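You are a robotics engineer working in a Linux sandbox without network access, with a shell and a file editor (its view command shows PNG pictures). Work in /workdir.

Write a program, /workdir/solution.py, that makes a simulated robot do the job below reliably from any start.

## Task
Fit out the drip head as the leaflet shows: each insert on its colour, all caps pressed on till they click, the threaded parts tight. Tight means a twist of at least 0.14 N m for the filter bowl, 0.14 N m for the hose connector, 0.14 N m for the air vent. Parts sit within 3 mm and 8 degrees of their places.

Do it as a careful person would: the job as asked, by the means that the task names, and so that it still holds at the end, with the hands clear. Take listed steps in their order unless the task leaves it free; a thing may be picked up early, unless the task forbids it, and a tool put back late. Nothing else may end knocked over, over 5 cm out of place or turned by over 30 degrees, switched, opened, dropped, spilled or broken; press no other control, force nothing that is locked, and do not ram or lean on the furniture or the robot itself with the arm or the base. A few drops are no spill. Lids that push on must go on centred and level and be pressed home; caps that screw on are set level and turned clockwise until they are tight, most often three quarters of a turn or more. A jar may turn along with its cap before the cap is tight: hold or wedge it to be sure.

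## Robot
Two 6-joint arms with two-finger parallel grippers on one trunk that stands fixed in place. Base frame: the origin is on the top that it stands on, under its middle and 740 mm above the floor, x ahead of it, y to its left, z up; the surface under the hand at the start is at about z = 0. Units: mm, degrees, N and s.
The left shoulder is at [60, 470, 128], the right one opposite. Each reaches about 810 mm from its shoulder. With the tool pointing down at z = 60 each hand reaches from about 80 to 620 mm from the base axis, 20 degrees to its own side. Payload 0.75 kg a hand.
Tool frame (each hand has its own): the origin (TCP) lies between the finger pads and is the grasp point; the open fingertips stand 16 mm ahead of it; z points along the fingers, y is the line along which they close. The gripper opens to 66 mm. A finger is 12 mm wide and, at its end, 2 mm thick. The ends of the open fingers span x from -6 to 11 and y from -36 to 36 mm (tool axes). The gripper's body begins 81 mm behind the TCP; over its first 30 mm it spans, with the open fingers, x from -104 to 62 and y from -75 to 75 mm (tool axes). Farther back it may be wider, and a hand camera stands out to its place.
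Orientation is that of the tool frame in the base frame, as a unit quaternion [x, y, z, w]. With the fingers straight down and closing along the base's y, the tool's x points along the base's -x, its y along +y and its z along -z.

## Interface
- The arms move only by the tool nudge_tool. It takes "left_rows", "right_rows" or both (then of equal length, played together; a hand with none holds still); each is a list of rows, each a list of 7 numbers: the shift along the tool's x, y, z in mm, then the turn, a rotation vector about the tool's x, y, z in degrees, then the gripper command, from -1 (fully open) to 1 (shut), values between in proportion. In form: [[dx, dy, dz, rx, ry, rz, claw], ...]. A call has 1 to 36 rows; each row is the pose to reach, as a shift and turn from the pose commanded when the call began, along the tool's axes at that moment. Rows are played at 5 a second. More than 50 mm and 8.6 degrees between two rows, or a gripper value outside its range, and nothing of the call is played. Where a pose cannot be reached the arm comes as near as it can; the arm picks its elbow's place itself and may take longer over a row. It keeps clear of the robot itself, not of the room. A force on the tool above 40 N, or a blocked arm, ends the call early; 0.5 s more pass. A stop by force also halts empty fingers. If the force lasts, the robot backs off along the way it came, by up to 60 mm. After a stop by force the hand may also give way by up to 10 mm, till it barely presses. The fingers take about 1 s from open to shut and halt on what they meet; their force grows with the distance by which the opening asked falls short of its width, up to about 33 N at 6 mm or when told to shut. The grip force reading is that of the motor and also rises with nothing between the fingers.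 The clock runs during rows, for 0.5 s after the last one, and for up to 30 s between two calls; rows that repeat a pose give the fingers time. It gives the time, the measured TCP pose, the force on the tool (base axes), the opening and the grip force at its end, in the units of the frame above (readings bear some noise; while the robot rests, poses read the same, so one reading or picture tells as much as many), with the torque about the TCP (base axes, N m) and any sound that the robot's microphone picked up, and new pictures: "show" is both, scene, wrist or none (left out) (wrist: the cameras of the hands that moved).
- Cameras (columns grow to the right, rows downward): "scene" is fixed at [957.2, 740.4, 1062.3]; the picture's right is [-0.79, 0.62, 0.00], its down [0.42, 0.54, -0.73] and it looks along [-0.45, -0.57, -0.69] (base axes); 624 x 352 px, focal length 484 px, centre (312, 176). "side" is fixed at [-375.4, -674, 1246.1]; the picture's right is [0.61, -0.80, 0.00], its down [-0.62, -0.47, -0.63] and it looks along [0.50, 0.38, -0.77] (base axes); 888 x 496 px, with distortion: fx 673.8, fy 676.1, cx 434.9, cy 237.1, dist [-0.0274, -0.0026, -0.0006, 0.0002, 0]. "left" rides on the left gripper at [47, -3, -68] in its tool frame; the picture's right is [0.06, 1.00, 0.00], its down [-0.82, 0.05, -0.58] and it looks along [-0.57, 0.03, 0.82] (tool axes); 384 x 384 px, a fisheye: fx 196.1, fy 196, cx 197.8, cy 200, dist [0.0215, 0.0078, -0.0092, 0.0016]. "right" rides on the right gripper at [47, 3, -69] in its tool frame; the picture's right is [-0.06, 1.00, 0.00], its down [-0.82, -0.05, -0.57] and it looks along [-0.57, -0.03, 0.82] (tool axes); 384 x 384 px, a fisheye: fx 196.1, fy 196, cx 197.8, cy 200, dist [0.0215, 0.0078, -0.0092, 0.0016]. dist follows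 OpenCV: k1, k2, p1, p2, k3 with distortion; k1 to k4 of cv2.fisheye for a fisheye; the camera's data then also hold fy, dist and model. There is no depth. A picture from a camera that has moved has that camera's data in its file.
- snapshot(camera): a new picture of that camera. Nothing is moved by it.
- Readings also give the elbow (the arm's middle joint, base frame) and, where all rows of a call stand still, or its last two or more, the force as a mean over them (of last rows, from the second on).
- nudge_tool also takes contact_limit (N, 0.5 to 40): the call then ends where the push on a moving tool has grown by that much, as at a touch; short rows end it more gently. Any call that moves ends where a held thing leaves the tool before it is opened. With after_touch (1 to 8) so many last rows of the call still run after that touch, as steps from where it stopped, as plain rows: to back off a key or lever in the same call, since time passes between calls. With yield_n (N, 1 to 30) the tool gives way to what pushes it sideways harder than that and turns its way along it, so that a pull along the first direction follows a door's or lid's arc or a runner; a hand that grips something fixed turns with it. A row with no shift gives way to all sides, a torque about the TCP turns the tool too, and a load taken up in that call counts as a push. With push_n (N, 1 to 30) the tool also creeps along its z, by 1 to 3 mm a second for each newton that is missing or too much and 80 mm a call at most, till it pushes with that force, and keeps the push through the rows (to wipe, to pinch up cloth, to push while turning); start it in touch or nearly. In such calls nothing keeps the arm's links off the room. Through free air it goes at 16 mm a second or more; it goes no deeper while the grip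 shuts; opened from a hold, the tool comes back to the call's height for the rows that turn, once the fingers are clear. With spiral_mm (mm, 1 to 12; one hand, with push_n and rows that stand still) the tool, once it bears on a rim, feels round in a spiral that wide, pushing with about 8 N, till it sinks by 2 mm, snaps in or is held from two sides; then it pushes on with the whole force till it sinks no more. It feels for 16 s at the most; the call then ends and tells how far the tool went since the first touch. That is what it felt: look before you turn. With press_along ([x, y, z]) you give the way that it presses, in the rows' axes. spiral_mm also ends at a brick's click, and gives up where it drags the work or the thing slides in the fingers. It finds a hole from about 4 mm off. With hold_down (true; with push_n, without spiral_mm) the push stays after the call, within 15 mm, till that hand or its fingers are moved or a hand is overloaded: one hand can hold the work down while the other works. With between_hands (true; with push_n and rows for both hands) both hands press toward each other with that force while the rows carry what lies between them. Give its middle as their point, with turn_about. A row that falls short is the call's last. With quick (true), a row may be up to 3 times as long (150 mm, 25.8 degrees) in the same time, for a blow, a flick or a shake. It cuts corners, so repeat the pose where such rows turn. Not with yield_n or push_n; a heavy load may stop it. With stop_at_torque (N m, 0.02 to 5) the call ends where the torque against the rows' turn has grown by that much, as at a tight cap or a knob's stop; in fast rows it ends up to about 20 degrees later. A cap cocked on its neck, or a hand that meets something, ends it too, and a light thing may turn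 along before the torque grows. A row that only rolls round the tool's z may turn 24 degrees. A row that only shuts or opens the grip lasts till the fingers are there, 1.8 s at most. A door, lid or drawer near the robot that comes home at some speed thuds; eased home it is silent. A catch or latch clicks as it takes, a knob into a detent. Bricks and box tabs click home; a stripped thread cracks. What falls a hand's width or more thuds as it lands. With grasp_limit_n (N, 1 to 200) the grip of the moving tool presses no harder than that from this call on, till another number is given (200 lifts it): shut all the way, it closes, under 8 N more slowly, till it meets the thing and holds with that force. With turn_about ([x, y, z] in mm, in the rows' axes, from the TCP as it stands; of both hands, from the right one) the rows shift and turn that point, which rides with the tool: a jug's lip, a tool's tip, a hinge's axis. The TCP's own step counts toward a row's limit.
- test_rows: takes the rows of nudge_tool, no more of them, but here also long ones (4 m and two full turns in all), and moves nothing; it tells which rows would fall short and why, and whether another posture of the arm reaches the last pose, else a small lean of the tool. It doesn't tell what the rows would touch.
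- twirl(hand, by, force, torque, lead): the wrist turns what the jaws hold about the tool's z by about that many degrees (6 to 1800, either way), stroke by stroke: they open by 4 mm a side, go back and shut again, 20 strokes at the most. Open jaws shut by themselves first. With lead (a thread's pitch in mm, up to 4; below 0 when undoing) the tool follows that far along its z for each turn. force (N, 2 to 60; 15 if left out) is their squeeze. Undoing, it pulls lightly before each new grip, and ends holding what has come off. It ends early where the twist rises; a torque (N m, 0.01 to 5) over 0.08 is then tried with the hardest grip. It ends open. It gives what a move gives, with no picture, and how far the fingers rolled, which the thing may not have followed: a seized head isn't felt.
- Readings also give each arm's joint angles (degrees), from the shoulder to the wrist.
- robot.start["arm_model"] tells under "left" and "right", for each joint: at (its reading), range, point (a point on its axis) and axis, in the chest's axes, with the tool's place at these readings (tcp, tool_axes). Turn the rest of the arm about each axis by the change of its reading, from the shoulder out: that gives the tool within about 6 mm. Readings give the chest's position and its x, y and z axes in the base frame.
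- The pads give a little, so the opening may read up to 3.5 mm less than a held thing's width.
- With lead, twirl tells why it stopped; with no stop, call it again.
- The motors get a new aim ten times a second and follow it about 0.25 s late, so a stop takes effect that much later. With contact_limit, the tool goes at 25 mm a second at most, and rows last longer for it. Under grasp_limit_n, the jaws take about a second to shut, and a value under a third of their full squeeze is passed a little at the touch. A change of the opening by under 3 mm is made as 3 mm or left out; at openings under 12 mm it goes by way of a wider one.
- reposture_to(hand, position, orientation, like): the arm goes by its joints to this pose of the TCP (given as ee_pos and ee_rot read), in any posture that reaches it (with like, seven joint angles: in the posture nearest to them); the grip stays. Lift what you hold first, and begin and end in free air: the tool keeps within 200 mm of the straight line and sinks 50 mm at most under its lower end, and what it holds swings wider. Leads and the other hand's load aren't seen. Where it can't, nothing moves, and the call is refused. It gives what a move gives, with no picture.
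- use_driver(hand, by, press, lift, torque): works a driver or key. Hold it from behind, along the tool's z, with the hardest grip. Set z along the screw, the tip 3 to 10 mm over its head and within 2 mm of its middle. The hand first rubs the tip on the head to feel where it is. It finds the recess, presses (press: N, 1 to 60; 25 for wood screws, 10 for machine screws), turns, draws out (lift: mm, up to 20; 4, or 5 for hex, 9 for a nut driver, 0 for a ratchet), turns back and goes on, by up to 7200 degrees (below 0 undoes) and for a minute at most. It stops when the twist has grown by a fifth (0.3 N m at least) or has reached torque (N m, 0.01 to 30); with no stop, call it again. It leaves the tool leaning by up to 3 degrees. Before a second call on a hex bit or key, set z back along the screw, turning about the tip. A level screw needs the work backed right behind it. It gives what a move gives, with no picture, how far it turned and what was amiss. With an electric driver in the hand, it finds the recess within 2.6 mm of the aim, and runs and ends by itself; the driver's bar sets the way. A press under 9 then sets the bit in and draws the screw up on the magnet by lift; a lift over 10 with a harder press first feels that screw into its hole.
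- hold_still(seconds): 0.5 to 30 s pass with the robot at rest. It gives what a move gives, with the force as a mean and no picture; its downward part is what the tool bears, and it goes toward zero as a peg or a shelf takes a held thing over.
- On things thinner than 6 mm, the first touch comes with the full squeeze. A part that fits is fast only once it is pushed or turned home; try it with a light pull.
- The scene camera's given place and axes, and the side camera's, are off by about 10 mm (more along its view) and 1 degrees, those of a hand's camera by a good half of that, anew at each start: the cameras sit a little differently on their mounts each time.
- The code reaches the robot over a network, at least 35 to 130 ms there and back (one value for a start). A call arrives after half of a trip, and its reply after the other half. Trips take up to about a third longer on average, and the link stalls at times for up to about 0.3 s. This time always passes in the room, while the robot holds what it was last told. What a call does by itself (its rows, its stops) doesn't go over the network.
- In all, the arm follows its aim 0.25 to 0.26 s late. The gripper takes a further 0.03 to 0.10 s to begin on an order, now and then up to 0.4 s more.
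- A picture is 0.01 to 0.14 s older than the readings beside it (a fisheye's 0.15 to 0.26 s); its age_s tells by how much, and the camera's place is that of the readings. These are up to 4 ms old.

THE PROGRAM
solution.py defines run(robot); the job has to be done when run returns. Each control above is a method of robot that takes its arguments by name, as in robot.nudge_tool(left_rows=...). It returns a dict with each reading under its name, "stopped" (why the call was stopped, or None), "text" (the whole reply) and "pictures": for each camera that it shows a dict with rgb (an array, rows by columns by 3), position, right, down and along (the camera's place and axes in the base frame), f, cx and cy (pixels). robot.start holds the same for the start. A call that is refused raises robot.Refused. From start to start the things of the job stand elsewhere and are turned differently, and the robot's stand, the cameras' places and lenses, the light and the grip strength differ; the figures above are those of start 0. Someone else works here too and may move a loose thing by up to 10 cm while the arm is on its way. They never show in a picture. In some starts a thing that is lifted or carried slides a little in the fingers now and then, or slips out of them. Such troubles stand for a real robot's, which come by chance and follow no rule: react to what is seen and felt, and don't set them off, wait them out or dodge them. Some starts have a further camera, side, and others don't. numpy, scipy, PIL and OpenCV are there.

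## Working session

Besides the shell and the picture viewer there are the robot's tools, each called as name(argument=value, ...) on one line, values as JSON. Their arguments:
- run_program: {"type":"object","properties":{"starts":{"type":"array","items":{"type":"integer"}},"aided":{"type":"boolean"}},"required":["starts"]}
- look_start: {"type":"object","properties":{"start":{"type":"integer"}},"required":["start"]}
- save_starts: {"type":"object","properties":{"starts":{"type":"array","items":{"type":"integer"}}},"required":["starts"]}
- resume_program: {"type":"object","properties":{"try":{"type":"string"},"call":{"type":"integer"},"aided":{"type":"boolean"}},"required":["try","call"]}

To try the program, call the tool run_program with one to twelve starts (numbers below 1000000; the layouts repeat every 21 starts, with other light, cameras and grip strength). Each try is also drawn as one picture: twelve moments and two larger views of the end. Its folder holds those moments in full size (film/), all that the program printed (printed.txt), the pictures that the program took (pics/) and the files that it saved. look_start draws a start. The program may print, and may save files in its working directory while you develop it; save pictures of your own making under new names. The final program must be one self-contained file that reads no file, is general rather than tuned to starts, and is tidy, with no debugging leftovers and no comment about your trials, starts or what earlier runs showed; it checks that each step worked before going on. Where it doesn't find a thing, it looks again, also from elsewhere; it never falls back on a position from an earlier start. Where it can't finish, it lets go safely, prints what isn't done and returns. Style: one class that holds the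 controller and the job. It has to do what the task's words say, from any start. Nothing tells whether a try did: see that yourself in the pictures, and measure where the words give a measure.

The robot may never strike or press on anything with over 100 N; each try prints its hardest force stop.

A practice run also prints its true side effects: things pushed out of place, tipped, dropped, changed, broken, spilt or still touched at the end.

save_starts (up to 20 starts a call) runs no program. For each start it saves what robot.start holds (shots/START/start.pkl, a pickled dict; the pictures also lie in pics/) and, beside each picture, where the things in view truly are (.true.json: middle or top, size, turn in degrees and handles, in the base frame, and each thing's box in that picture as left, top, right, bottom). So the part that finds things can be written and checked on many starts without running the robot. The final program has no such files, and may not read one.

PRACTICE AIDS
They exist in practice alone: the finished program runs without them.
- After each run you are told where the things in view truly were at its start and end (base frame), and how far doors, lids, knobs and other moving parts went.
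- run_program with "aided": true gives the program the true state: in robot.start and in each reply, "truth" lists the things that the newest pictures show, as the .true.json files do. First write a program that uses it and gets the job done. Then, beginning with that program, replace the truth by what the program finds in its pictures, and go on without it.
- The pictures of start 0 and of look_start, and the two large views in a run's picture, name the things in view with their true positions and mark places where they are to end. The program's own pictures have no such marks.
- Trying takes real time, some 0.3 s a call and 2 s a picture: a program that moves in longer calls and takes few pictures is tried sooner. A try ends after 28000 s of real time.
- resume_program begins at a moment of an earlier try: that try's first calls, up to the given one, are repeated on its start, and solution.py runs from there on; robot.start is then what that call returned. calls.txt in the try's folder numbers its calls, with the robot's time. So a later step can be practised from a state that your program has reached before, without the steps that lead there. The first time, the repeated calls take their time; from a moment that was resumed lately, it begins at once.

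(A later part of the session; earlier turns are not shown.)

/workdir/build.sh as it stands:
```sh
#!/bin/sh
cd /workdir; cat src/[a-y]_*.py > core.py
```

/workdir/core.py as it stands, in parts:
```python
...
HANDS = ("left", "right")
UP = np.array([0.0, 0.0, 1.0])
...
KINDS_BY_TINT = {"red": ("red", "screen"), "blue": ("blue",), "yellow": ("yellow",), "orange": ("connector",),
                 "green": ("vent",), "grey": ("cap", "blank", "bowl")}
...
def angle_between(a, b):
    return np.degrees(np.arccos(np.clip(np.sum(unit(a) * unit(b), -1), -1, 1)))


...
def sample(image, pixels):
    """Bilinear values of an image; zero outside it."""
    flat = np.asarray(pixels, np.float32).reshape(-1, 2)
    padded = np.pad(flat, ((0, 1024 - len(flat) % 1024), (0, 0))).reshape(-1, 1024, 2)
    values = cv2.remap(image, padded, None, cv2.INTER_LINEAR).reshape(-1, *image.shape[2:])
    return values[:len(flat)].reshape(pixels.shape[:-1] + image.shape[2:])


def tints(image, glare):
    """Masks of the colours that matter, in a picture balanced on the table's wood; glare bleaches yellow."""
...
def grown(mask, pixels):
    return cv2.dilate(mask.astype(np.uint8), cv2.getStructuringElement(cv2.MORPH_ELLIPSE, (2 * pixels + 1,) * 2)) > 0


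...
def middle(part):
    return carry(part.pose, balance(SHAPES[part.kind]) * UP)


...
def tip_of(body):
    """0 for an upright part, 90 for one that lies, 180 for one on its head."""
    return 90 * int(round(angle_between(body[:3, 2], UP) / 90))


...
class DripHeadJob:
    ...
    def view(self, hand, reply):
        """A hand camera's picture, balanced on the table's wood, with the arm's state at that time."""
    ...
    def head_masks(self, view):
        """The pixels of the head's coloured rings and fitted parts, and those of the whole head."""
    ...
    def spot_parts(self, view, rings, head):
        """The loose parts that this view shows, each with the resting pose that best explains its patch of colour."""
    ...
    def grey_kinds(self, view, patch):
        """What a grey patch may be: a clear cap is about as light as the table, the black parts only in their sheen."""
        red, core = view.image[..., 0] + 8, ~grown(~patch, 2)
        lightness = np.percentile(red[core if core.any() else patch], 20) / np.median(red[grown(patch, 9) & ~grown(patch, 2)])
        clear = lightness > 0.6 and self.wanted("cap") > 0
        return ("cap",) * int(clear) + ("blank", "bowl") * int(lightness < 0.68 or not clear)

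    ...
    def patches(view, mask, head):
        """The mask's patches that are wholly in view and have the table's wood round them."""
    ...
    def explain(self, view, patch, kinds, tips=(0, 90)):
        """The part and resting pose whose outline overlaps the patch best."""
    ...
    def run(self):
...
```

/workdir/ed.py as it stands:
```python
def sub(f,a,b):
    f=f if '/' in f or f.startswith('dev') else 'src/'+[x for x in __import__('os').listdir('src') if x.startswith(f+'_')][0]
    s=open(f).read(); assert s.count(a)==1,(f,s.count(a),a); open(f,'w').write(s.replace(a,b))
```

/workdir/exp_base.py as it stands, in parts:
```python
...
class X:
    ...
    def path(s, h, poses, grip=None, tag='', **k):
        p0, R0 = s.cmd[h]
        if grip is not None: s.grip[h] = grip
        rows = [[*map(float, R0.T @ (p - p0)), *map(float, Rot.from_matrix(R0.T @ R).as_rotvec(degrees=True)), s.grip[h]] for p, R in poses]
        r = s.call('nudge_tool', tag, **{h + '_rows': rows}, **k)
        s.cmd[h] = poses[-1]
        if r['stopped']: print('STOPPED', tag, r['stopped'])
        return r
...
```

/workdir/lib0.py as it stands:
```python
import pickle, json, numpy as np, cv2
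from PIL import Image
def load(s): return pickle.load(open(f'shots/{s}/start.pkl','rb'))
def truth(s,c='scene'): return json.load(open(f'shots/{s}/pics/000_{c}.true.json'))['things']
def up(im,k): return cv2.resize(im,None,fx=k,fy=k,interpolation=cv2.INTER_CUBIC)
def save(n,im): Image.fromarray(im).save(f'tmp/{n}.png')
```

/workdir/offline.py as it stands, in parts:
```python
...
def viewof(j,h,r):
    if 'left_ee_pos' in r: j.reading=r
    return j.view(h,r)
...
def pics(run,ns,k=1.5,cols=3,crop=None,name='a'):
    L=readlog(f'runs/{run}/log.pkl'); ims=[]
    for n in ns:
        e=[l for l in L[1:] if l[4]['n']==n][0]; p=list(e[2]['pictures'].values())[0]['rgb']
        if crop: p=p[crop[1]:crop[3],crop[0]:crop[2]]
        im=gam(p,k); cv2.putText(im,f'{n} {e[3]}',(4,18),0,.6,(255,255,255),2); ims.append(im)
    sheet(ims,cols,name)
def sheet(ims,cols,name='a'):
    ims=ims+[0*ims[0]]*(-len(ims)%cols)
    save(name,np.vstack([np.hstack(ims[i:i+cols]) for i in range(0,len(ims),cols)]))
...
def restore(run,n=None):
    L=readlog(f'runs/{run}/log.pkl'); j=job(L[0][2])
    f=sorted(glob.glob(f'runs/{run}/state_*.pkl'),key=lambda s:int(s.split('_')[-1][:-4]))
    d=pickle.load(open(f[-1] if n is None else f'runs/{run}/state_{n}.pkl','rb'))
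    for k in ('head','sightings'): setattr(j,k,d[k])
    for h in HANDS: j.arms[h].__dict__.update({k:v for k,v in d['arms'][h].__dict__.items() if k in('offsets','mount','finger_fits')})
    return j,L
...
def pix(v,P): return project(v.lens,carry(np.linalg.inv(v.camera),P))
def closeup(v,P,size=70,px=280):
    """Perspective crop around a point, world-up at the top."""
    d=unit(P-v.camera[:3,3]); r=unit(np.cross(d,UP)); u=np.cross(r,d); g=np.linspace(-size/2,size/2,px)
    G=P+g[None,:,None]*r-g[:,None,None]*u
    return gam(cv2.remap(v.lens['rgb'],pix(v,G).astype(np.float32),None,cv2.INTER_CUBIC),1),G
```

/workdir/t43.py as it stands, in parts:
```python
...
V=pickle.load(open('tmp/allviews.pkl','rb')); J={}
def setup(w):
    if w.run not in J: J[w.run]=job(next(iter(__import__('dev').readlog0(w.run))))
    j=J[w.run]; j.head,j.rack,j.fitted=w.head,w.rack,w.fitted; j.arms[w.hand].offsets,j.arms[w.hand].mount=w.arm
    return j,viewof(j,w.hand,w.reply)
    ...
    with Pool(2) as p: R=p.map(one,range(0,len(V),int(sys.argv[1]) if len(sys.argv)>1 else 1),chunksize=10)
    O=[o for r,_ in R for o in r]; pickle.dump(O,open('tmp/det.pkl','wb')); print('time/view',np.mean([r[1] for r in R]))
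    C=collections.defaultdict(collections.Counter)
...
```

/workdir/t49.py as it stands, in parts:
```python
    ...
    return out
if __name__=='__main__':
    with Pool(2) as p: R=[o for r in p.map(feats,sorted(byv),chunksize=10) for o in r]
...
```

run_program(starts=[18,124,125,126,127,128,129,130], aided=true)

```text
start 18: the program ran to its end; ended at 697 s after 326 calls; force stops 0; side effects: none; picture: runs/018_start18/film.png
truly, at the start (base frame, mm): red flow insert middle [590.0, -170.0, 17.0], turned 160.0 degrees; blue flow insert middle [456.0, -461.0, 17.0], turned -73.0 degrees; yellow flow insert middle [65.0, -262.0, 17.0], turned -135.0 degrees; yellow flow insert middle [393.0, -371.0, 17.0], turned -95.0 degrees; red flow insert middle [379.0, -314.0, 17.0], turned -52.0 degrees; blue flow insert middle [463.0, -244.0, 17.0], turned -64.0 degrees; filter screen middle [215.0, 23.0, 28.0], turned 152.0 degrees; clear outlet cap middle [314.0, -518.0, 21.0], turned -89.0 degrees; clear outlet cap middle [427.0, -333.0, 21.0], turned -86.0 degrees; blanking cap middle [487.0, -316.0, 8.0], turned 162.0 degrees; clear outlet cap middle [379.0, -415.0, 21.0], turned 154.0 degrees; clear outlet cap middle [182.0, -487.0, 21.0], turned -73.0 degrees; clear outlet cap middle [112.0, -56.0, 21.0], turned 30.0 degrees; clear outlet cap middle [379.0, -200.0, 21.0], turned 86.0 degrees; blanking cap middle [168.0, -387.0, 8.0], turned -84.0 degrees; filter bowl middle [209.0, 306.0, 33.0], turned -162.0 degrees
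truly, at the end (base frame, mm): red flow insert middle [358.0, 5.0, 55.0], turned -171.0 degrees; blue flow insert middle [358.0, -45.0, 55.0], turned -23.0 degrees; yellow flow insert middle [358.0, -145.0, 55.0], turned -174.0 degrees; yellow flow insert middle [303.0, 5.0, 55.0], turned -55.0 degrees; red flow insert middle [302.0, -45.0, 55.0], turned -13.0 degrees; blue flow insert middle [302.0, -95.0, 55.0], turned 19.0 degrees; filter screen middle [215.0, 23.0, 28.0], turned 152.0 degrees; clear outlet cap middle [302.0, 5.0, 67.0], turned -89.0 degrees; clear outlet cap middle [302.0, -95.0, 67.0], turned -45.0 degrees; blanking cap middle [487.0, -316.0, 8.0], turned 162.0 degrees; clear outlet cap middle [302.0, -45.0, 67.0], turned -156.0 degrees; clear outlet cap middle [182.0, -487.0, 21.0], turned -73.0 degrees; clear outlet cap middle [358.0, -145.0, 67.0], turned 0.0 degrees; clear outlet cap middle [358.0, -45.0, 67.0], turned 100.0 degrees; blanking cap middle [168.0, -387.0, 8.0], turned -84.0 degrees; filter bowl middle [209.0, 306.0, 33.0], turned -162.0 degrees
Stopped: the cap part could not be fitted (none was found).
Not fitted: cap, blank, blank, screen, bowl, connector, vent

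start 124: the program ran to its end; ended at 1067 s after 505 calls; force stops 0; side effects: none; picture: runs/018_start124/film.png
truly, at the start (base frame, mm): red flow insert middle [353.0, -403.0, 17.0], turned 10.0 degrees; blue flow insert middle [257.0, -270.0, 27.0], turned -94.0 degrees; yellow flow insert middle [292.0, -427.0, 17.0], turned -44.0 degrees; yellow flow insert middle [472.0, -394.0, 17.0], turned 145.0 degrees; red flow insert middle [308.0, -470.0, 17.0], turned -13.0 degrees; blue flow insert middle [492.0, -253.0, 17.0], turned -17.0 degrees; filter screen middle [162.0, 197.0, 28.0], turned -89.0 degrees; clear outlet cap middle [346.0, -233.0, 21.0], turned -117.0 degrees; clear outlet cap middle [487.0, 27.0, 21.0], turned 156.0 degrees; blanking cap middle [549.0, -375.0, 8.0], turned 160.0 degrees; clear outlet cap middle [147.0, -222.0, 21.0], turned -46.0 degrees; clear outlet cap middle [356.0, -336.0, 21.0], turned -26.0 degrees; clear outlet cap middle [94.0, -104.0, 21.0], turned -2.0 degrees; clear outlet cap middle [429.0, -426.0, 21.0], turned 97.0 degrees; blanking cap middle [498.0, -324.0, 8.0], turned 110.0 degrees; filter bowl middle [59.0, 171.0, 33.0], turned -101.0 degrees
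truly, at the end (base frame, mm): red flow insert middle [302.0, -45.0, 55.0], turned 63.0 degrees; blue flow insert middle [358.0, -45.0, 55.0], turned 165.0 degrees; yellow flow insert middle [359.0, -145.0, 55.0], turned -3.0 degrees; yellow flow insert middle [302.0, 6.0, 55.0], turned -165.0 degrees; red flow insert middle [358.0, 5.0, 55.0], turned -17.0 degrees; blue flow insert middle [302.0, -95.0, 55.0], turned 14.0 degrees; filter screen middle [330.0, 74.0, 66.0], turned -78.0 degrees; clear outlet cap middle [358.0, -45.0, 67.0], turned -86.0 degrees; clear outlet cap middle [358.0, -145.0, 67.0], turned -173.0 degrees; blanking cap middle [302.0, -145.0, 54.0], turned -159.0 degrees; clear outlet cap middle [302.0, 5.0, 67.0], turned -54.0 degrees; clear outlet cap middle [358.0, 5.0, 67.0], turned 75.0 degrees; clear outlet cap middle [302.0, -45.0, 67.0], turned -16.0 degrees; clear outlet cap middle [302.0, -95.0, 67.0], turned 168.0 degrees; blanking cap middle [358.0, -95.0, 54.0], turned 141.0 degrees; filter bowl middle [330.0, 73.0, 71.0], turned 95.0 degrees
Stopped: the connector part could not be fitted (the fingers did not get down round the connector part).
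Not fitted: connector, vent

start 125: the program ran to its end; ended at 1017 s after 488 calls; force stops 0; side effects: none; picture: runs/018_start125/film.png
truly, at the start (base frame, mm): red flow insert middle [383.0, -211.0, 6.0], turned -18.0 degrees; blue flow insert middle [141.0, -127.0, 17.0], turned 104.0 degrees; yellow flow insert middle [336.0, -232.0, 17.0], turned 51.0 degrees; yellow flow insert middle [207.0, -129.0, 17.0], turned 28.0 degrees; red flow insert middle [210.0, -201.0, 17.0], turned 3.0 degrees; blue flow insert middle [219.0, -462.0, 17.0], turned -174.0 degrees; filter screen middle [172.0, 52.0, 28.0], turned -5.0 degrees; clear outlet cap middle [436.0, -355.0, 21.0], turned -7.0 degrees; clear outlet cap middle [413.0, -252.0, 21.0], turned 157.0 degrees; blanking cap middle [446.0, -201.0, 8.0], turned -118.0 degrees; clear outlet cap middle [322.0, -543.0, 21.0], turned 63.0 degrees; clear outlet cap middle [421.0, 45.0, 21.0], turned -5.0 degrees; clear outlet cap middle [100.0, -247.0, 21.0], turned 70.0 degrees; clear outlet cap middle [222.0, -520.0, 21.0], turned -79.0 degrees; blanking cap middle [347.0, -345.0, 8.0], turned 150.0 degrees; filter bowl middle [38.0, 190.0, 33.0], turned -24.0 degrees
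truly, at the end (base frame, mm): red flow insert middle [358.0, 5.0, 55.0], turned -49.0 degrees; blue flow insert middle [302.0, -95.0, 55.0], turned 95.0 degrees; yellow flow insert middle [302.0, 5.0, 55.0], turned 71.0 degrees; yellow flow insert middle [358.0, -145.0, 55.0], turned 18.0 degrees; red flow insert middle [302.0, -45.0, 55.0], turned 3.0 degrees; blue flow insert middle [358.0, -45.0, 55.0], turned 98.0 degrees; filter screen middle [330.0, 73.0, 66.0], turned 6.0 degrees; clear outlet cap middle [302.0, -95.0, 67.0], turned 34.0 degrees; clear outlet cap middle [358.0, 5.0, 67.0], turned 112.0 degrees; blanking cap middle [302.0, -145.0, 54.0], turned -98.0 degrees; clear outlet cap middle [302.0, -45.0, 67.0], turned 3.0 degrees; clear outlet cap middle [358.0, -45.0, 67.0], turned -65.0 degrees; clear outlet cap middle [358.0, -145.0, 67.0], turned 40.0 degrees; clear outlet cap middle [302.0, 5.0, 67.0], turned 53.0 degrees; blanking cap middle [358.0, -95.0, 54.0], turned -139.0 degrees; filter bowl middle [330.0, 73.0, 71.0], turned 171.0 degrees

start 126: the program ran to its end; ended at 880 s after 452 calls; force stops 0; side effects: none; picture: runs/018_start126/film.png
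truly, at the start (base frame, mm): red flow insert middle [263.0, -17.0, 29.0], turned 163.0 degrees; blue flow insert middle [280.0, -430.0, 17.0], turned 118.0 degrees; yellow flow insert middle [126.0, -188.0, 17.0], turned -77.0 degrees; yellow flow insert middle [510.0, -130.0, 17.0], turned -77.0 degrees; red flow insert middle [428.0, -194.0, 17.0], turned 125.0 degrees; blue flow insert middle [459.0, -372.0, 17.0], turned -34.0 degrees; filter screen middle [235.0, 387.0, 28.0], turned 16.0 degrees; clear outlet cap middle [338.0, -340.0, 21.0], turned 124.0 degrees; clear outlet cap middle [119.0, -85.0, 21.0], turned 93.0 degrees; blanking cap middle [446.0, -297.0, 8.0], turned 53.0 degrees; clear outlet cap middle [546.0, -270.0, 21.0], turned -8.0 degrees; clear outlet cap middle [443.0, 3.0, 21.0], turned 8.0 degrees; clear outlet cap middle [569.0, -452.0, 21.0], turned 18.0 degrees; clear outlet cap middle [382.0, -236.0, 21.0], turned 175.0 degrees; blanking cap middle [475.0, -191.0, 8.0], turned 80.0 degrees; filter bowl middle [487.0, 173.0, 33.0], turned -133.0 degrees
truly, at the end (base frame, mm): red flow insert middle [302.0, -45.0, 55.0], turned -137.0 degrees; blue flow insert middle [358.0, -45.0, 55.0], turned 167.0 degrees; yellow flow insert middle [358.0, -145.0, 55.0], turned -107.0 degrees; yellow flow insert middle [302.0, 5.0, 55.0], turned -58.0 degrees; red flow insert middle [359.0, 5.0, 55.0], turned 105.0 degrees; blue flow insert middle [302.0, -95.0, 55.0], turned 16.0 degrees; filter screen middle [330.0, 74.0, 66.0], turned 36.0 degrees; clear outlet cap middle [358.0, -145.0, 67.0], turned 153.0 degrees; clear outlet cap middle [358.0, -45.0, 67.0], turned 89.0 degrees; blanking cap middle [358.0, -95.0, 54.0], turned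 83.0 degrees; clear outlet cap middle [302.0, -95.0, 67.0], turned 31.0 degrees; clear outlet cap middle [358.0, 5.0, 67.0], turned -11.0 degrees; clear outlet cap middle [302.0, -45.0, 67.0], turned 78.0 degrees; clear outlet cap middle [302.0, 5.0, 67.0], turned -165.0 degrees; blanking cap middle [302.0, -145.0, 54.0], turned 128.0 degrees; filter bowl middle [330.0, 73.0, 71.0], turned 1.0 degrees

start 127: the program ran to its end; ended at 203 s after 94 calls; force stops 0; side effects: none; picture: runs/018_start127/film.png
truly, at the start (base frame, mm): red flow insert middle [136.0, -90.0, 17.0], turned 170.0 degrees; blue flow insert middle [384.0, -219.0, 17.0], turned -105.0 degrees; yellow flow insert middle [266.0, -438.0, 17.0], turned 170.0 degrees; yellow flow insert middle [229.0, 34.0, 17.0], turned -12.0 degrees; red flow insert middle [440.0, -334.0, 17.0], turned -50.0 degrees; blue flow insert middle [370.0, -348.0, 17.0], turned 24.0 degrees; filter screen middle [136.0, 44.0, 28.0], turned 157.0 degrees; clear outlet cap middle [212.0, -137.0, 21.0], turned 1.0 degrees; clear outlet cap middle [338.0, -279.0, 21.0], turned 29.0 degrees; blanking cap middle [492.0, -46.0, 8.0], turned 87.0 degrees; clear outlet cap middle [498.0, -394.0, 21.0], turned 180.0 degrees; clear outlet cap middle [482.0, 70.0, 21.0], turned 119.0 degrees; clear outlet cap middle [146.0, -137.0, 21.0], turned 178.0 degrees; clear outlet cap middle [386.0, -440.0, 21.0], turned -145.0 degrees; blanking cap middle [417.0, -270.0, 8.0], turned 115.0 degrees; filter bowl middle [431.0, 157.0, 33.0], turned -21.0 degrees
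truly, at the end (base frame, mm): red flow insert middle [136.0, -90.0, 17.0], turned 170.0 degrees; blue flow insert middle [302.0, -95.0, 55.0], turned -86.0 degrees; yellow flow insert middle [222.0, -454.0, 6.0], turned -152.0 degrees; yellow flow insert middle [302.0, 5.0, 55.0], turned -3.0 degrees; red flow insert middle [302.0, -45.0, 55.0], turned -10.0 degrees; blue flow insert middle [370.0, -348.0, 17.0], turned 24.0 degrees; filter screen middle [136.0, 44.0, 28.0], turned 157.0 degrees; clear outlet cap middle [212.0, -137.0, 21.0], turned 1.0 degrees; clear outlet cap middle [338.0, -279.0, 21.0], turned 29.0 degrees; blanking cap middle [492.0, -46.0, 8.0], turned 87.0 degrees; clear outlet cap middle [498.0, -394.0, 21.0], turned 180.0 degrees; clear outlet cap middle [482.0, 70.0, 21.0], turned 119.0 degrees; clear outlet cap middle [146.0, -137.0, 21.0], turned 178.0 degrees; clear outlet cap middle [386.0, -440.0, 21.0], turned -145.0 degrees; blanking cap middle [417.0, -270.0, 8.0], turned 115.0 degrees; filter bowl middle [431.0, 157.0, 33.0], turned -21.0 degrees
Stopped: the yellow part could not be fitted (there is no safe way to move the yellow part).
Not fitted: yellow, blue, red, cap, cap, cap, cap, cap, cap, blank, blank, screen, bowl, connector, vent

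start 128: the program ran to its end; ended at 648 s after 315 calls; force stops 0; side effects: none; picture: runs/018_start128/film.png
truly, at the start (base frame, mm): red flow insert middle [248.0, -259.0, 17.0], turned 127.0 degrees; blue flow insert middle [452.0, -368.0, 17.0], turned 86.0 degrees; yellow flow insert middle [355.0, -583.0, 17.0], turned 82.0 degrees; yellow flow insert middle [191.0, -492.0, 17.0], turned -160.0 degrees; red flow insert middle [482.0, -405.0, 17.0], turned 175.0 degrees; blue flow insert middle [400.0, -268.0, 17.0], turned 75.0 degrees; filter screen middle [351.0, 240.0, 28.0], turned -86.0 degrees; clear outlet cap middle [453.0, -34.0, 21.0], turned 77.0 degrees; clear outlet cap middle [462.0, -173.0, 21.0], turned 73.0 degrees; blanking cap middle [465.0, -483.0, 8.0], turned 137.0 degrees; clear outlet cap middle [472.0, -97.0, 21.0], turned -160.0 degrees; clear outlet cap middle [297.0, -530.0, 21.0], turned 28.0 degrees; clear outlet cap middle [211.0, 19.0, 21.0], turned -137.0 degrees; clear outlet cap middle [150.0, -367.0, 21.0], turned 102.0 degrees; blanking cap middle [61.0, -279.0, 8.0], turned 106.0 degrees; filter bowl middle [138.0, -50.0, 33.0], turned -85.0 degrees
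truly, at the end (base frame, mm): red flow insert middle [358.0, -45.0, 55.0], turned 128.0 degrees; blue flow insert middle [302.0, -145.0, 55.0], turned 127.0 degrees; yellow flow insert middle [302.0, -45.0, 55.0], turned 32.0 degrees; yellow flow insert middle [358.0, -195.0, 55.0], turned -105.0 degrees; red flow insert middle [302.0, -95.0, 55.0], turned -134.0 degrees; blue flow insert middle [358.0, -95.0, 55.0], turned 96.0 degrees; filter screen middle [351.0, 240.0, 28.0], turned -86.0 degrees; clear outlet cap middle [302.0, -145.0, 67.0], turned 89.0 degrees; clear outlet cap middle [302.0, -45.0, 67.0], turned 94.0 degrees; blanking cap middle [465.0, -483.0, 8.0], turned 137.0 degrees; clear outlet cap middle [302.0, -95.0, 67.0], turned -139.0 degrees; clear outlet cap middle [313.0, -636.0, 13.0], turned -63.0 degrees; clear outlet cap middle [358.0, -95.0, 67.0], turned -156.0 degrees; clear outlet cap middle [358.0, -195.0, 67.0], turned 153.0 degrees; blanking cap middle [61.0, -279.0, 8.0], turned 106.0 degrees; filter bowl middle [138.0, -50.0, 33.0], turned -85.0 degrees
Stopped: the cap part could not be fitted (none was found).
Not fitted: cap, blank, blank, screen, bowl, connector, vent

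start 129: the program ran to its end; ended at 703 s after 331 calls; force stops 0; side effects: none; picture: runs/018_start129/film.png
truly, at the start (base frame, mm): red flow insert middle [62.0, -317.0, 17.0], turned -89.0 degrees; blue flow insert middle [449.0, -392.0, 17.0], turned 0.0 degrees; yellow flow insert middle [492.0, -152.0, 17.0], turned -132.0 degrees; yellow flow insert middle [333.0, -332.0, 17.0], turned -23.0 degrees; red flow insert middle [472.0, -463.0, 17.0], turned -15.0 degrees; blue flow insert middle [97.0, -130.0, 17.0], turned 11.0 degrees; filter screen middle [119.0, 89.0, 28.0], turned -148.0 degrees; clear outlet cap middle [477.0, -255.0, 21.0], turned -29.0 degrees; clear outlet cap middle [171.0, -380.0, 21.0], turned -13.0 degrees; blanking cap middle [397.0, -280.0, 8.0], turned 160.0 degrees; clear outlet cap middle [483.0, -323.0, 21.0], turned -41.0 degrees; clear outlet cap middle [473.0, -34.0, 21.0], turned -2.0 degrees; clear outlet cap middle [141.0, -67.0, 21.0], turned -141.0 degrees; clear outlet cap middle [527.0, -483.0, 21.0], turned -86.0 degrees; blanking cap middle [231.0, -515.0, 8.0], turned -13.0 degrees; filter bowl middle [219.0, 272.0, 33.0], turned 11.0 degrees
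truly, at the end (base frame, mm): red flow insert middle [302.0, -45.0, 55.0], turned 170.0 degrees; blue flow insert middle [302.0, -95.0, 55.0], turned 49.0 degrees; yellow flow insert middle [358.0, -145.0, 55.0], turned -123.0 degrees; yellow flow insert middle [302.0, 5.0, 55.0], turned 5.0 degrees; red flow insert middle [358.0, 6.0, 55.0], turned -16.0 degrees; blue flow insert middle [358.0, -45.0, 55.0], turned -10.0 degrees; filter screen middle [119.0, 89.0, 28.0], turned -148.0 degrees; clear outlet cap middle [302.0, -95.0, 67.0], turned 0.0 degrees; clear outlet cap middle [358.0, -145.0, 67.0], turned -63.0 degrees; blanking cap middle [397.0, -280.0, 8.0], turned 160.0 degrees; clear outlet cap middle [302.0, -45.0, 67.0], turned -2.0 degrees; clear outlet cap middle [358.0, -45.0, 67.0], turned 8.0 degrees; clear outlet cap middle [63.0, 41.0, 14.0], turned 111.0 degrees; clear outlet cap middle [302.0, 5.0, 67.0], turned -27.0 degrees; blanking cap middle [231.0, -515.0, 8.0], turned -13.0 degrees; filter bowl middle [219.0, 272.0, 33.0], turned 11.0 degrees
Stopped: the cap part could not be fitted (none was found).
Not fitted: cap, blank, blank, screen, bowl, connector, vent

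start 130: the program ran to its end; ended at 957 s after 477 calls; force stops 0; side effects: none; picture: runs/018_start130/film.png
truly, at the start (base frame, mm): red flow insert middle [506.0, -345.0, 17.0], turned -18.0 degrees; blue flow insert middle [285.0, -527.0, 17.0], turned -116.0 degrees; yellow flow insert middle [378.0, -376.0, 17.0], turned 81.0 degrees; yellow flow insert middle [414.0, -300.0, 17.0], turned 110.0 degrees; red flow insert middle [139.0, -342.0, 17.0], turned -15.0 degrees; blue flow insert middle [456.0, -262.0, 17.0], turned 7.0 degrees; filter screen middle [170.0, 87.0, 28.0], turned 152.0 degrees; clear outlet cap middle [20.0, -228.0, 21.0], turned 68.0 degrees; clear outlet cap middle [84.0, -132.0, 21.0], turned -4.0 degrees; blanking cap middle [419.0, -389.0, 8.0], turned -162.0 degrees; clear outlet cap middle [467.0, -51.0, 21.0], turned 27.0 degrees; clear outlet cap middle [356.0, -295.0, 21.0], turned 112.0 degrees; clear outlet cap middle [468.0, -547.0, 21.0], turned 38.0 degrees; clear outlet cap middle [477.0, -143.0, 21.0], turned 171.0 degrees; blanking cap middle [417.0, -483.0, 8.0], turned 27.0 degrees; filter bowl middle [497.0, 203.0, 33.0], turned -117.0 degrees
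truly, at the end (base frame, mm): red flow insert middle [302.0, -95.0, 55.0], turned 21.0 degrees; blue flow insert middle [358.0, -95.0, 55.0], turned 156.0 degrees; yellow flow insert middle [358.0, -195.0, 55.0], turned 101.0 degrees; yellow flow insert middle [302.0, -45.0, 55.0], turned 134.0 degrees; red flow insert middle [358.0, -45.0, 55.0], turned 65.0 degrees; blue flow insert middle [302.0, -145.0, 55.0], turned 27.0 degrees; filter screen middle [330.0, 23.0, 66.0], turned 162.0 degrees; clear outlet cap middle [302.0, -95.0, 67.0], turned 28.0 degrees; clear outlet cap middle [302.0, -45.0, 67.0], turned -35.0 degrees; blanking cap middle [302.0, -195.0, 54.0], turned -122.0 degrees; clear outlet cap middle [358.0, -45.0, 67.0], turned 26.0 degrees; clear outlet cap middle [358.0, -195.0, 67.0], turned 127.0 degrees; clear outlet cap middle [358.0, -95.0, 67.0], turned 47.0 degrees; clear outlet cap middle [302.0, -145.0, 67.0], turned -179.0 degrees; blanking cap middle [358.0, -145.0, 54.0], turned 74.0 degrees; filter bowl middle [330.0, 23.0, 71.0], turned -156.0 degrees
```

```bash
cd /workdir; for d in runs/018_start*; do echo "## $d"; grep "DROP\|SETBACK\|END\|retake\|put_aside\|survey right [0-9-]\|RELAY\|Error" $d/dev.txt | cut -c1-200 | uniq -f2 -c | cut -c6- | head -40; done
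```

```text
## runs/018_start124
 1 [101 t215]    ! DROP blue in head frame [28. 23. 48.] [('blue flow', [359.0, -45.0, 55.0], 3, [38.0, 73.0])]
 1 [101 t215] SETBACK the right hand was stopped: FAKE: a held thing left the tool
 1 [103 t217]   put_aside
 1 [110 t229] plan blue [188.91 -35.87   6.43] tip 90 left slant -48 cost 16.5 RELAY [185.   25.   -0.5]
 1 [142 t307]    ! DROP red in head frame [  95. -114.  116.] [('red flow ', [411.0, -247.0, 6.0], 90, [-1.0, 13.0])]
 1 [142 t307] SETBACK the right hand was stopped: FAKE: a held thing left the tool
 1 [145 t314] plan red [ 417.43 -245.91    5.53] tip 90 right slant -48 cost 18.1 RELAY [ 430.  -280.    -0.5]
 1 [171 t372] SETBACK the cap part is no longer under the hand
 1 [193 t413]    ! DROP cap in head frame [-30.  25.  80.] []
 1 [193 t413] SETBACK the right hand was stopped: FAKE: a held thing left the tool
 1 [195 t415]   retake
 1 [211 t463] SETBACK the cap part is no longer under the hand
 1 [267 t568] plan cap [121.95  55.42  13.75] tip 90 right slant -48 cost 11.1 RELAY [185. -75.   0.]
 1 [388 t828]    ! DROP connector in head frame [ 22. 179. 134.] []
 1 [388 t828] SETBACK the left hand was stopped: FAKE: a held thing left the tool
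 1 [397 t851] SETBACK the connector part has to be taken another way
 1 [398 t853] plan connector [431.23 213.89  11.83] tip 90 left slant 90 cost 23.4 RELAY [356.46 225.21  20.19]
 1 [403 t861] SETBACK the connector part was not between the fingers
 1 [406 t867] plan connector [428.97 215.84  13.45] tip 90 left slant 110 cost 25.4 RELAY [356.46 225.21  20.19]
 1 [411 t877] SETBACK the connector part was not between the fingers
 1 [414 t883] plan connector [429.74 216.63  13.3 ] tip 90 left slant 90 cost 29.5 RELAY [347.92 240.    20.19]
 1 [419 t894] SETBACK the connector part was not between the fingers
 1 [422 t900] plan connector [429.48 216.74  12.55] tip 90 left slant 110 cost 30.1 RELAY [356.46 225.21  20.19]
 1 [427 t909] SETBACK the connector part was not between the fingers
 1 [430 t917] SETBACK the connector part has to be taken another way
 1 [431 t919] plan connector [429.54 217.12  13.77] tip 90 left slant 90 cost 35.1 RELAY [433.54 220.21  20.19]
 1 [436 t931] SETBACK the connector part was not between the fingers
 1 [439 t938] SETBACK the connector part has to be taken another way
 1 [440 t940] plan connector [431.54 215.88  12.74] tip 90 left slant 90 cost 37.6 RELAY [442.08 235.    20.19]
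 1 [443 t947] SETBACK the fingers did not get down round the connector part
 1 [445 t950] plan connector [429.02 217.65  13.84] tip 90 left slant 110 cost 35.9 RELAY [382.08 240.    20.19]
 1 [448 t957] SETBACK the fingers did not get down round the connector part
 1 [450 t961] plan connector [428.33 216.39  14.1 ] tip 90 left slant 110 cost 38.4 RELAY [322.92 240.    20.19]
 1 [455 t969] SETBACK the connector part was not between the fingers
 1 [458 t975] plan connector [430.83 217.92  12.95] tip 90 left slant 110 cost 43.4 RELAY [442.08 235.    20.19]
 1 [463 t985] SETBACK the connector part was not between the fingers
 1 [466 t991] plan connector [430.16 216.66  12.83] tip 90 left slant 110 cost 36.0 RELAY [442.08 235.    20.19]
 1 [471 t1000] SETBACK the connector part was not between the fingers
 1 [474 t1007] plan connector [430.69 217.24  12.9 ] tip 90 left slant 110 cost 35.9 RELAY [356.46 225.21  20.19]
 1 [477 t1014] SETBACK the fingers did not get down round the connector part
## runs/018_start125
 1 [51 t125]    ! DROP blue in head frame [ -95. -376.  104.] [('blue flow', [232.0, -482.0, 6.0], 90, [0.0, 12.0])]
 1 [51 t125] SETBACK the right hand was stopped: FAKE: a held thing left the tool
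 1 [103 t217] plan blue [ 240.7  -482.87    6.26] tip 90 right slant -48 cost 17.4 RELAY [ 355.  -450.    -0.5]
 1 [105 t226] SETBACK the blue part is no longer under the hand
 1 [108 t235] plan blue [ 239.62 -481.33    6.09] tip 90 right slant -48 cost 19.3 RELAY [ 355.  -450.    -0.5]
 1 [132 t287] plan red [ 393.72 -212.6     5.95] tip 90 right slant -90 cost 24.7 RELAY [ 211.95 -100.      5.8 ]
 1 [139 t305]    ! DROP red in head frame [-112.  -32.  128.] [('red flow ', [183.0, -27.0, 6.0], 90, [-1.0, 13.0])]
 1 [139 t305] SETBACK the right hand was stopped: FAKE: a held thing left the tool
 1 [142 t310] plan red [197.63 -24.73   6.3 ] tip 90 right slant -48 cost 17.1 RELAY [ 195.  -165.    -0.5]
 1 [172 t372]    ! DROP cap in head frame [ 17. -73. 102.] [('clear out', [383.0, -249.0, 14.0], 90, [-3.0, 31.0])]
 1 [172 t372] SETBACK the right hand was stopped: FAKE: a held thing left the tool
 1 [242 t511] SETBACK the cap part has to be taken another way
 1 [244 t515] plan cap [ 399.99 -255.67   13.57] tip 90 right slant 61 cost 13.0 RELAY [ 445. -300.    0.]
 1 [290 t607]    ! DROP blank in head frame [ 28. -25.  48.] [('blanking ', [358.0, -95.0, 55.0], 0, [47.0, 63.0])]
 1 [290 t607] SETBACK the right hand was stopped: FAKE: a held thing left the tool
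 1 [292 t610]   put_aside
 1 [331 t681]    ! DROP bowl in head frame [-291.  262.  127.] [('filter bo', [38.0, 191.0, 33.0], 0, [0.0, 66.0])]
 1 [331 t681] SETBACK the left hand was stopped: FAKE: a held thing left the tool
 1 [488 t1016] END 18
## runs/018_start126
 1 [63 t141]    ! DROP red in head frame [-28.  25.  72.] []
 1 [63 t141] SETBACK the right hand was stopped: FAKE: a held thing left the tool
 1 [187 t356]    ! DROP cap in head frame [28. 24. 69.] [('clear out', [358.0, -45.0, 68.0], 0, [47.0, 89.0])]
 1 [187 t356] SETBACK the right hand was stopped: FAKE: a held thing left the tool
 1 [189 t358] SETBACK the right hand was stopped: stopped in row 3 (right hand): the held thing left the tool; the commanded pose is now the measured one
 1 [191 t360]   retake
 1 [196 t370]   put_aside
 1 [216 t403] SETBACK the cap part has to be taken another way
 1 [219 t414] SETBACK the cap part is not where it was seen
 1 [243 t459]    ! DROP blank in head frame [-27. -75.  59.] [('blanking ', [302.0, -145.0, 55.0], 0, [47.0, 63.0])]
 1 [243 t459] SETBACK the right hand was stopped: FAKE: a held thing left the tool
 1 [246 t463]   retake
 1 [251 t472]   put_aside
 1 [399 t770]    ! DROP vent in head frame [-82. 268. 105.] []
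 1 [399 t770] SETBACK the left hand was stopped: FAKE: a held thing left the tool
 1 [452 t880] END 18
## runs/018_start127
 1 [75 t164]    ! DROP yellow in head frame [ -62. -370.  101.] [('yellow fl', [222.0, -454.0, 6.0], 90, [-1.0, 13.0])]
 1 [75 t164] SETBACK the right hand was stopped: FAKE: a held thing left the tool
19 [92 t196] SETBACK there is no safe way to move the yellow part
 1 [94 t203] END 3
## runs/018_start128
 1 [75 t163]    ! DROP yellow in head frame [-10.  49. 107.] [('yellow fl', [335.0, -118.0, 44.0], 90, [36.0, 52.0])]
 1 [75 t163] SETBACK the right hand was stopped: FAKE: a held thing left the tool
 1 [95 t212] plan yellow [ 348.65 -114.54   44.37] tip 90 right slant -48 cost 23.2 RELAY [ 175.  -210.    -0.5]
 1 [187 t367]    ! DROP cap in head frame [  -1. -372.  122.] [('clear out', [297.0, -604.0, 14.0], 90, [-3.0, 30.0])]
 1 [187 t367] SETBACK the right hand was stopped: FAKE: a held thing left the tool
 1 [219 t422] survey right 12
 1 [242 t474] survey right -12
 1 [268 t533] survey right 24
 1 [292 t592] survey right -24
 1 [315 t648] END 11
## runs/018_start129
 1 [65 t146]    ! DROP red in head frame [-28.  24.  48.] [('red flow ', [303.0, -45.0, 55.0], 2, [38.0, 72.0])]
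 1 [65 t146] SETBACK the right hand was stopped: FAKE: a held thing left the tool
 1 [67 t149]   put_aside
 1 [123 t251] plan red [189.26  33.45   5.49] tip 90 left slant -42 cost 20.6 RELAY [125.  185.   -0.5]
 1 [206 t412]    ! DROP cap in head frame [ 29.  25. 115.] []
 1 [206 t412] SETBACK the right hand was stopped: FAKE: a held thing left the tool
 1 [208 t414]   retake
 1 [236 t476] survey right 12
 1 [259 t530] survey right -12
 1 [283 t585] survey right 24
 1 [307 t645] survey right -24
 1 [331 t703] END 11
## runs/018_start130
 1 [77 t168]    ! DROP yellow in head frame [-28.  74.  46.] [('yellow fl', [302.0, -45.0, 55.0], 2, [38.0, 72.0])]
 1 [77 t168] SETBACK the right hand was stopped: FAKE: a held thing left the tool
 1 [79 t170]   put_aside
 1 [116 t236]    ! DROP blue in head frame [  80. -189.  123.] [('blue flow', [414.0, -337.0, 6.0], 90, [-2.0, 15.0])]
 1 [116 t236] SETBACK the right hand was stopped: FAKE: a held thing left the tool
 1 [119 t240] plan blue [ 418.05 -337.58    6.19] tip 90 right slant -48 cost 14.9 RELAY [ 185.  -200.    -0.5]
 1 [170 t345] SETBACK the cap part is no longer under the hand
 1 [285 t561]    ! DROP bowl in head frame [ -1. 145.  86.] [('filter sc', [330.0, 23.0, 66.0], 0, [38.0, 93.0]), ('filter bo', [330.0, 23.0, 80.0], 0, [47.0, 113.0])]
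 1 [285 t561] SETBACK the left hand was stopped: FAKE: a held thing left the tool
 1 [287 t568]   retake
 1 [291 t577] SETBACK the left hand was stopped: stopped in row 5 (left hand): the held thing left the tool; the commanded pose is now the measured one
 1 [293 t579]   retake
 1 [297 t587] SETBACK the left hand was stopped: stopped in row 6 (left hand): the held thing left the tool; the commanded pose is now the measured one
 1 [299 t590]   retake
 1 [303 t599] SETBACK the left hand was stopped: stopped in row 6 (left hand): the held thing left the tool; the commanded pose is now the measured one
 1 [305 t601]   retake
 1 [310 t612]   put_aside
 1 [372 t739]    ! DROP connector in head frame [ 24. 373. 105.] []
 1 [372 t739] SETBACK the left hand was stopped: FAKE: a held thing left the tool
 1 [477 t957] END 18
## runs/018_start18
 1 [53 t128]    ! DROP blue in head frame [-29. -25.  52.] [('blue flow', [302.0, -95.0, 55.0], 2, [38.0, 72.0])]
 1 [53 t128] SETBACK the right hand was stopped: FAKE: a held thing left the tool
 1 [55 t131]   put_aside
 1 [141 t284]    ! DROP cap in head frame [ -4. -49. 100.] []
 1 [141 t284] SETBACK the right hand was stopped: FAKE: a held thing left the tool
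 1 [206 t419] plan cap [ 564.5  -341.19   14.5 ] tip 90 right slant -48 cost 9.5 RELAY [ 410. -260.    0.]
 1 [230 t467] survey right 12
 1 [253 t521] survey right -12
 1 [277 t576] survey right 24
 1 [302 t638] survey right -24
 1 [326 t697] END 11
```

```bash
cd /workdir; cat > t53.py <<'E'
from offline import *
import sys
def show(run,P,nmin,nmax,count,size=130):
    j,L=restore(run); d=pickle.load(open(sorted(glob.glob(f'runs/{run}/state_*.pkl'),key=lambda s:int(s.split('_')[-1][:-4]))[0],'rb')); j.rack=d['rack']; ims=[]
    T=np.array([t['centre'] for t in L[0][2]['truth']]); E=[]
    for p in d['parts']:
        m=middle(p); k=np.linalg.norm((T-m)[:,:2],axis=1).argmin()
        if np.linalg.norm((T[k]-m)[:2])<25 and p.votes>.5: E.append((m-T[k])*(1,1,0))
    P=np.array(P,float)+np.median(E,0)
    for l in L[1:]:
        if nmin<=l[4]['n']<=nmax and l[2].get('pictures') and len(ims)<count:
            h=list(l[2]['pictures'])[0]
            if h not in HANDS: continue
            v=viewof(j,h,l[2])
            if angle_between(P-v.camera[:3,3],-UP)<50 and sample(v.free,pix(v,P))>.99:
                F=[f for f in j.spot_parts(v,*j.head_masks(v)) if np.linalg.norm((middle(f)-P)[:2])<25]
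                im,G=closeup(v,P,size,200); m=np.zeros(v.image.shape,np.uint8)
                for k,c in dict(yellow=(255,255,0),red=(255,0,0),grey=(128,128,128),wood=(120,80,30),blue=(0,0,255),orange=(255,128,0),green=(0,255,0)).items(): m[v.tints[k]]=c
                if hasattr(j,'stand_mask'): m[j.stand_mask(v)]//=2
                m=cv2.remap(m,pix(v,G).astype(np.float32),None,cv2.INTER_NEAREST)
                cv2.putText(im,f"{run[9:]} {l[4]['n']} {F and (F[0].kind,tip_of(F[0].pose),round(float(F[0].score),2))}",(2,14),0,.45,(0,0,255),1); ims.append(np.hstack([im,m]))
    return ims
if __name__=='__main__':
    sheet(show('018_start18',(182,-487,17),17,260,6)+show('018_start129',(63,41,14),207,300,3)+show('018_start128',(313,-636,13),188,300,3),3)
E
python3 t53.py
```

```text
(no output)
```

View /workdir/tmp/a.png

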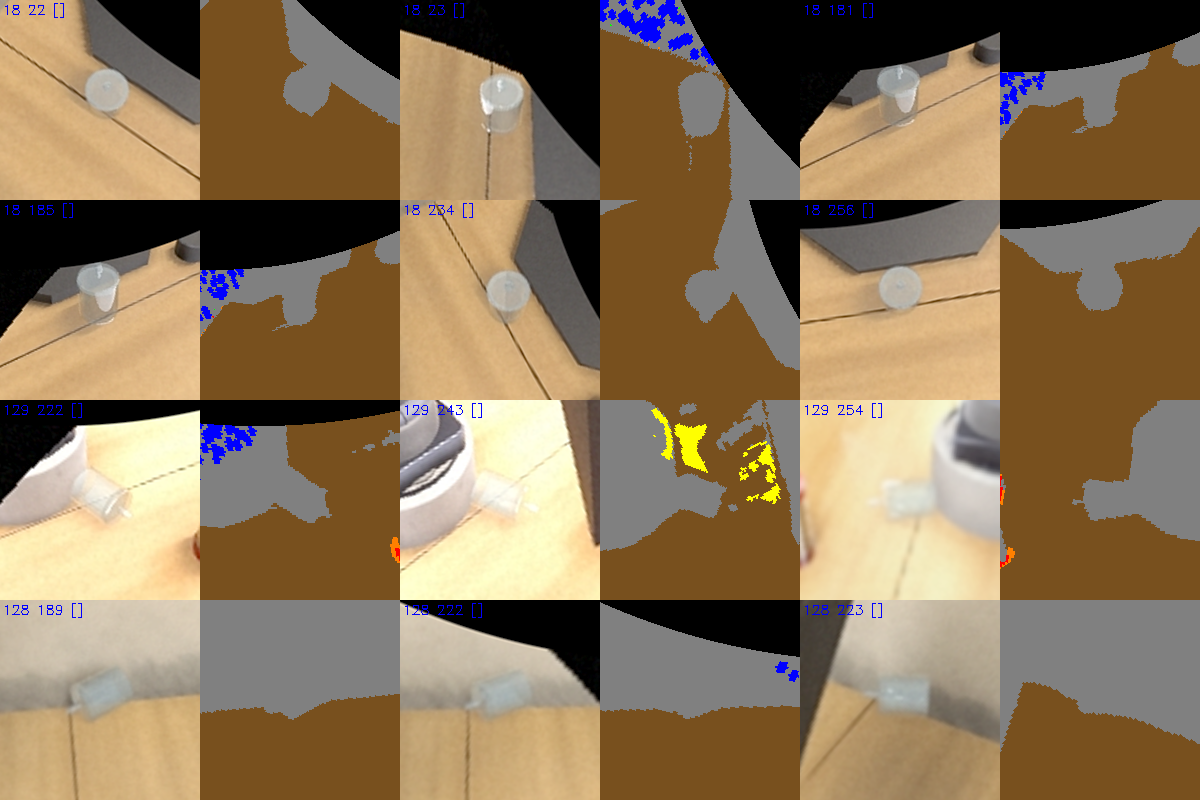

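```bash
cd /workdir; cat > /tmp/e5.py <<'E'
import sys; sys.path.insert(0,'/workdir')
from ed import sub
sub('e','''        for tint, kinds in KINDS_BY_TINT.items():
            for patch in self.patches(view, free & (grey if tint == "grey" else view.tints[tint] & ~rings), head):
                part = self.explain(view, patch, self.grey_kinds(view, patch) if tint == "grey" else kinds)
                if part and part.score > 0.5:
                    found.append(part)
        return found
''','''        masks = [(view.tints[tint] & ~rings, kinds, 0.5) for tint, kinds in KINDS_BY_TINT.items() if tint != "grey"]
        for mask, kinds, least in masks + [(grey, None, 0.5), (self.bulges(view, grey), None, 0.6)]:
            for patch in self.patches(view, free & mask, head):
                part = self.explain(view, patch, kinds or self.grey_kinds(view, patch))
                if part and part.score > least:
                    found.append(part)
        return found

    @staticmethod
    def bulges(view, mask):
        """What sticks out from patches that run out of the picture, like a cap seen against the edge of an arm's base."""
        radius = 20 * view.lens["f"] / max(view.camera[2, 3] - 25, 60)
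        solid = (mask | (view.free == 0)).astype(np.uint8)
        labels = cv2.connectedComponents(solid)[1]
        narrow = (cv2.distanceTransform(solid, cv2.DIST_L2, 5) < radius).astype(np.uint8)
        return (labels == labels[0, 0]) & (cv2.distanceTransform(narrow, cv2.DIST_L2, 5) > radius + 1)
''')
sub('e','''            if 20 < patch.sum() < 30000 and not (patch & hidden).any():''','''            if 20 < patch.sum() < 30000 and not (grown(patch, 1) & hidden).any():''')
E
python3 /tmp/e5.py; ./build.sh; python3 t53.py; time python3 t43.py
```

```text
time/view 0.15718230531759764
('blank', 0, 0) {'ok': 197, 'kind:cap': 6, 'miss': 3}
('blank', 0, 1) {'ok': 248, 'miss': 10, 'tip90': 2}
('blank', 90, 0) {'tip0': 3, 'ok': 1}
('blank', 90, 1) {'tip0': 2}
('blank', 180, 0) {'tip0': 5}
('blank', 180, 1) {'tip0': 6, 'miss': 1}
('blue', 0, 0) {'ok': 171, 'miss': 3}
('blue', 0, 1) {'ok': 160, 'miss': 6}
('blue', 90, 0) {'ok': 8}
('blue', 90, 1) {'ok': 2}
('bowl', 0, 0) {'ok': 67, 'miss': 6}
('bowl', 0, 1) {'ok': 46, 'miss': 4}
('cap', 0, 0) {'ok': 488, 'miss': 1}
('cap', 0, 1) {'ok': 588, 'miss': 6, 'kind:blank': 2}
('cap', 90, 0) {'ok': 7, 'tip0': 15}
('cap', 90, 1) {'tip0': 19, 'ok': 4}
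('false', 0, 0) {'connector': 145, 'vent': 174, 'yellow': 33, 'screen': 2, 'cap': 23, 'blank': 15, 'red': 6}
('red', 0, 0) {'ok': 156, 'miss': 6}
('red', 0, 1) {'ok': 161, 'tip90': 6, 'miss': 12, 'kind:screen': 1}
('red', 90, 0) {'ok': 15}
('red', 90, 1) {'tip0': 5, 'ok': 10}
('screen', 0, 0) {'ok': 77, 'miss': 2}
('screen', 0, 1) {'ok': 44, 'miss': 12, 'kind:cap': 1}
('screen', 90, 0) {'ok': 6, 'kind:cap': 1}
('screen', 90, 1) {'kind:red': 1, 'ok': 2}
('yellow', 0, 0) {'ok': 155}
('yellow', 0, 1) {'ok': 143, 'miss': 4, 'tip90': 1}
('yellow', 90, 0) {'ok': 7}
('yellow', 90, 1) {'ok': 1}
real	2m20.668s
user	4m34.635s
sys	0m1.764s
```

View /workdir/tmp/a.png

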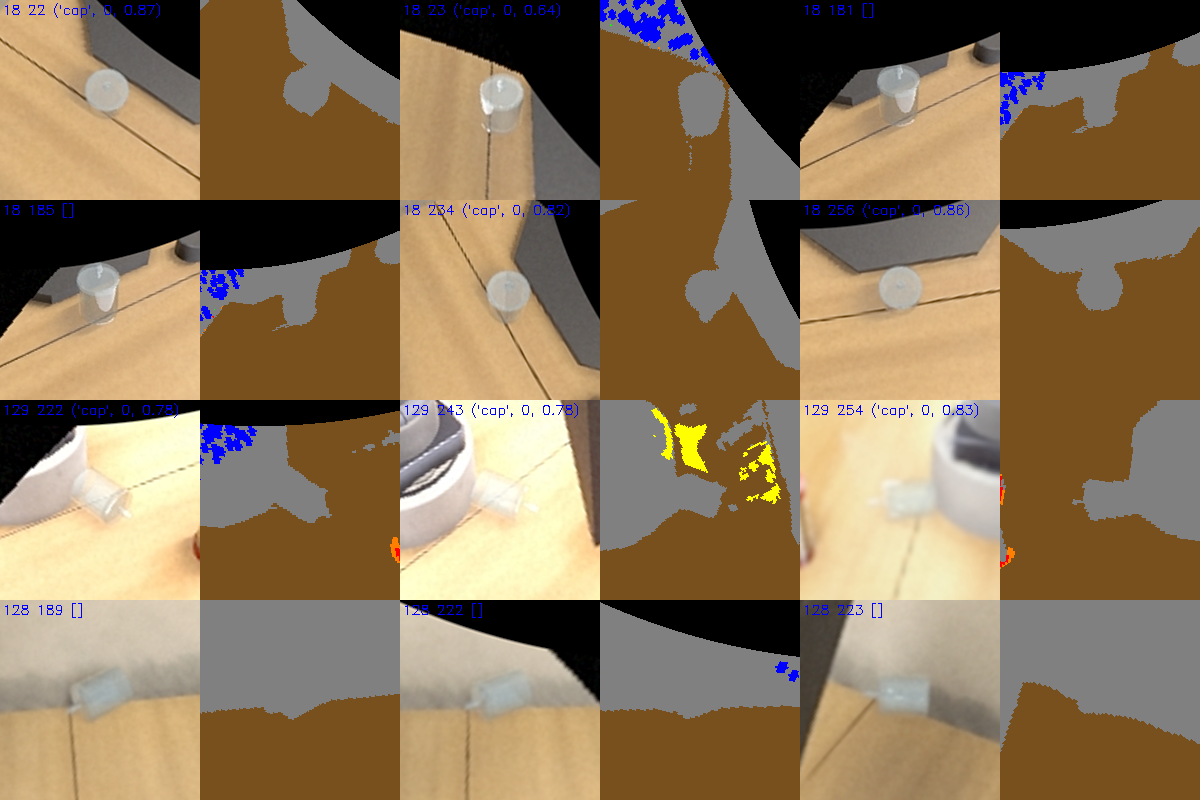

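```bash
cd /workdir; cat > t54.py <<'E'
from t43 import *
O=pickle.load(open('tmp/det.pkl','rb')); ims=[]
for o in [o for o in O if o.kind is None and o.f.kind in sys.argv[1:]][:48]:
    j,v=setup(V[o.i]); im,G=closeup(v,o.P,120,150)
    cv2.putText(im,f'{o.f.kind} {o.f.score:.2f} {o.ob:.0f} t{tip_of(o.f.pose)}',(2,12),0,.42,(0,0,255),1);cv2.putText(im,f'{o.P[0]:.0f},{o.P[1]:.0f}',(2,146),0,.42,(0,0,255),1); ims.append(im)
sheet(ims,8)
E
python3 t54.py cap blank
```

```text
(no output)
```

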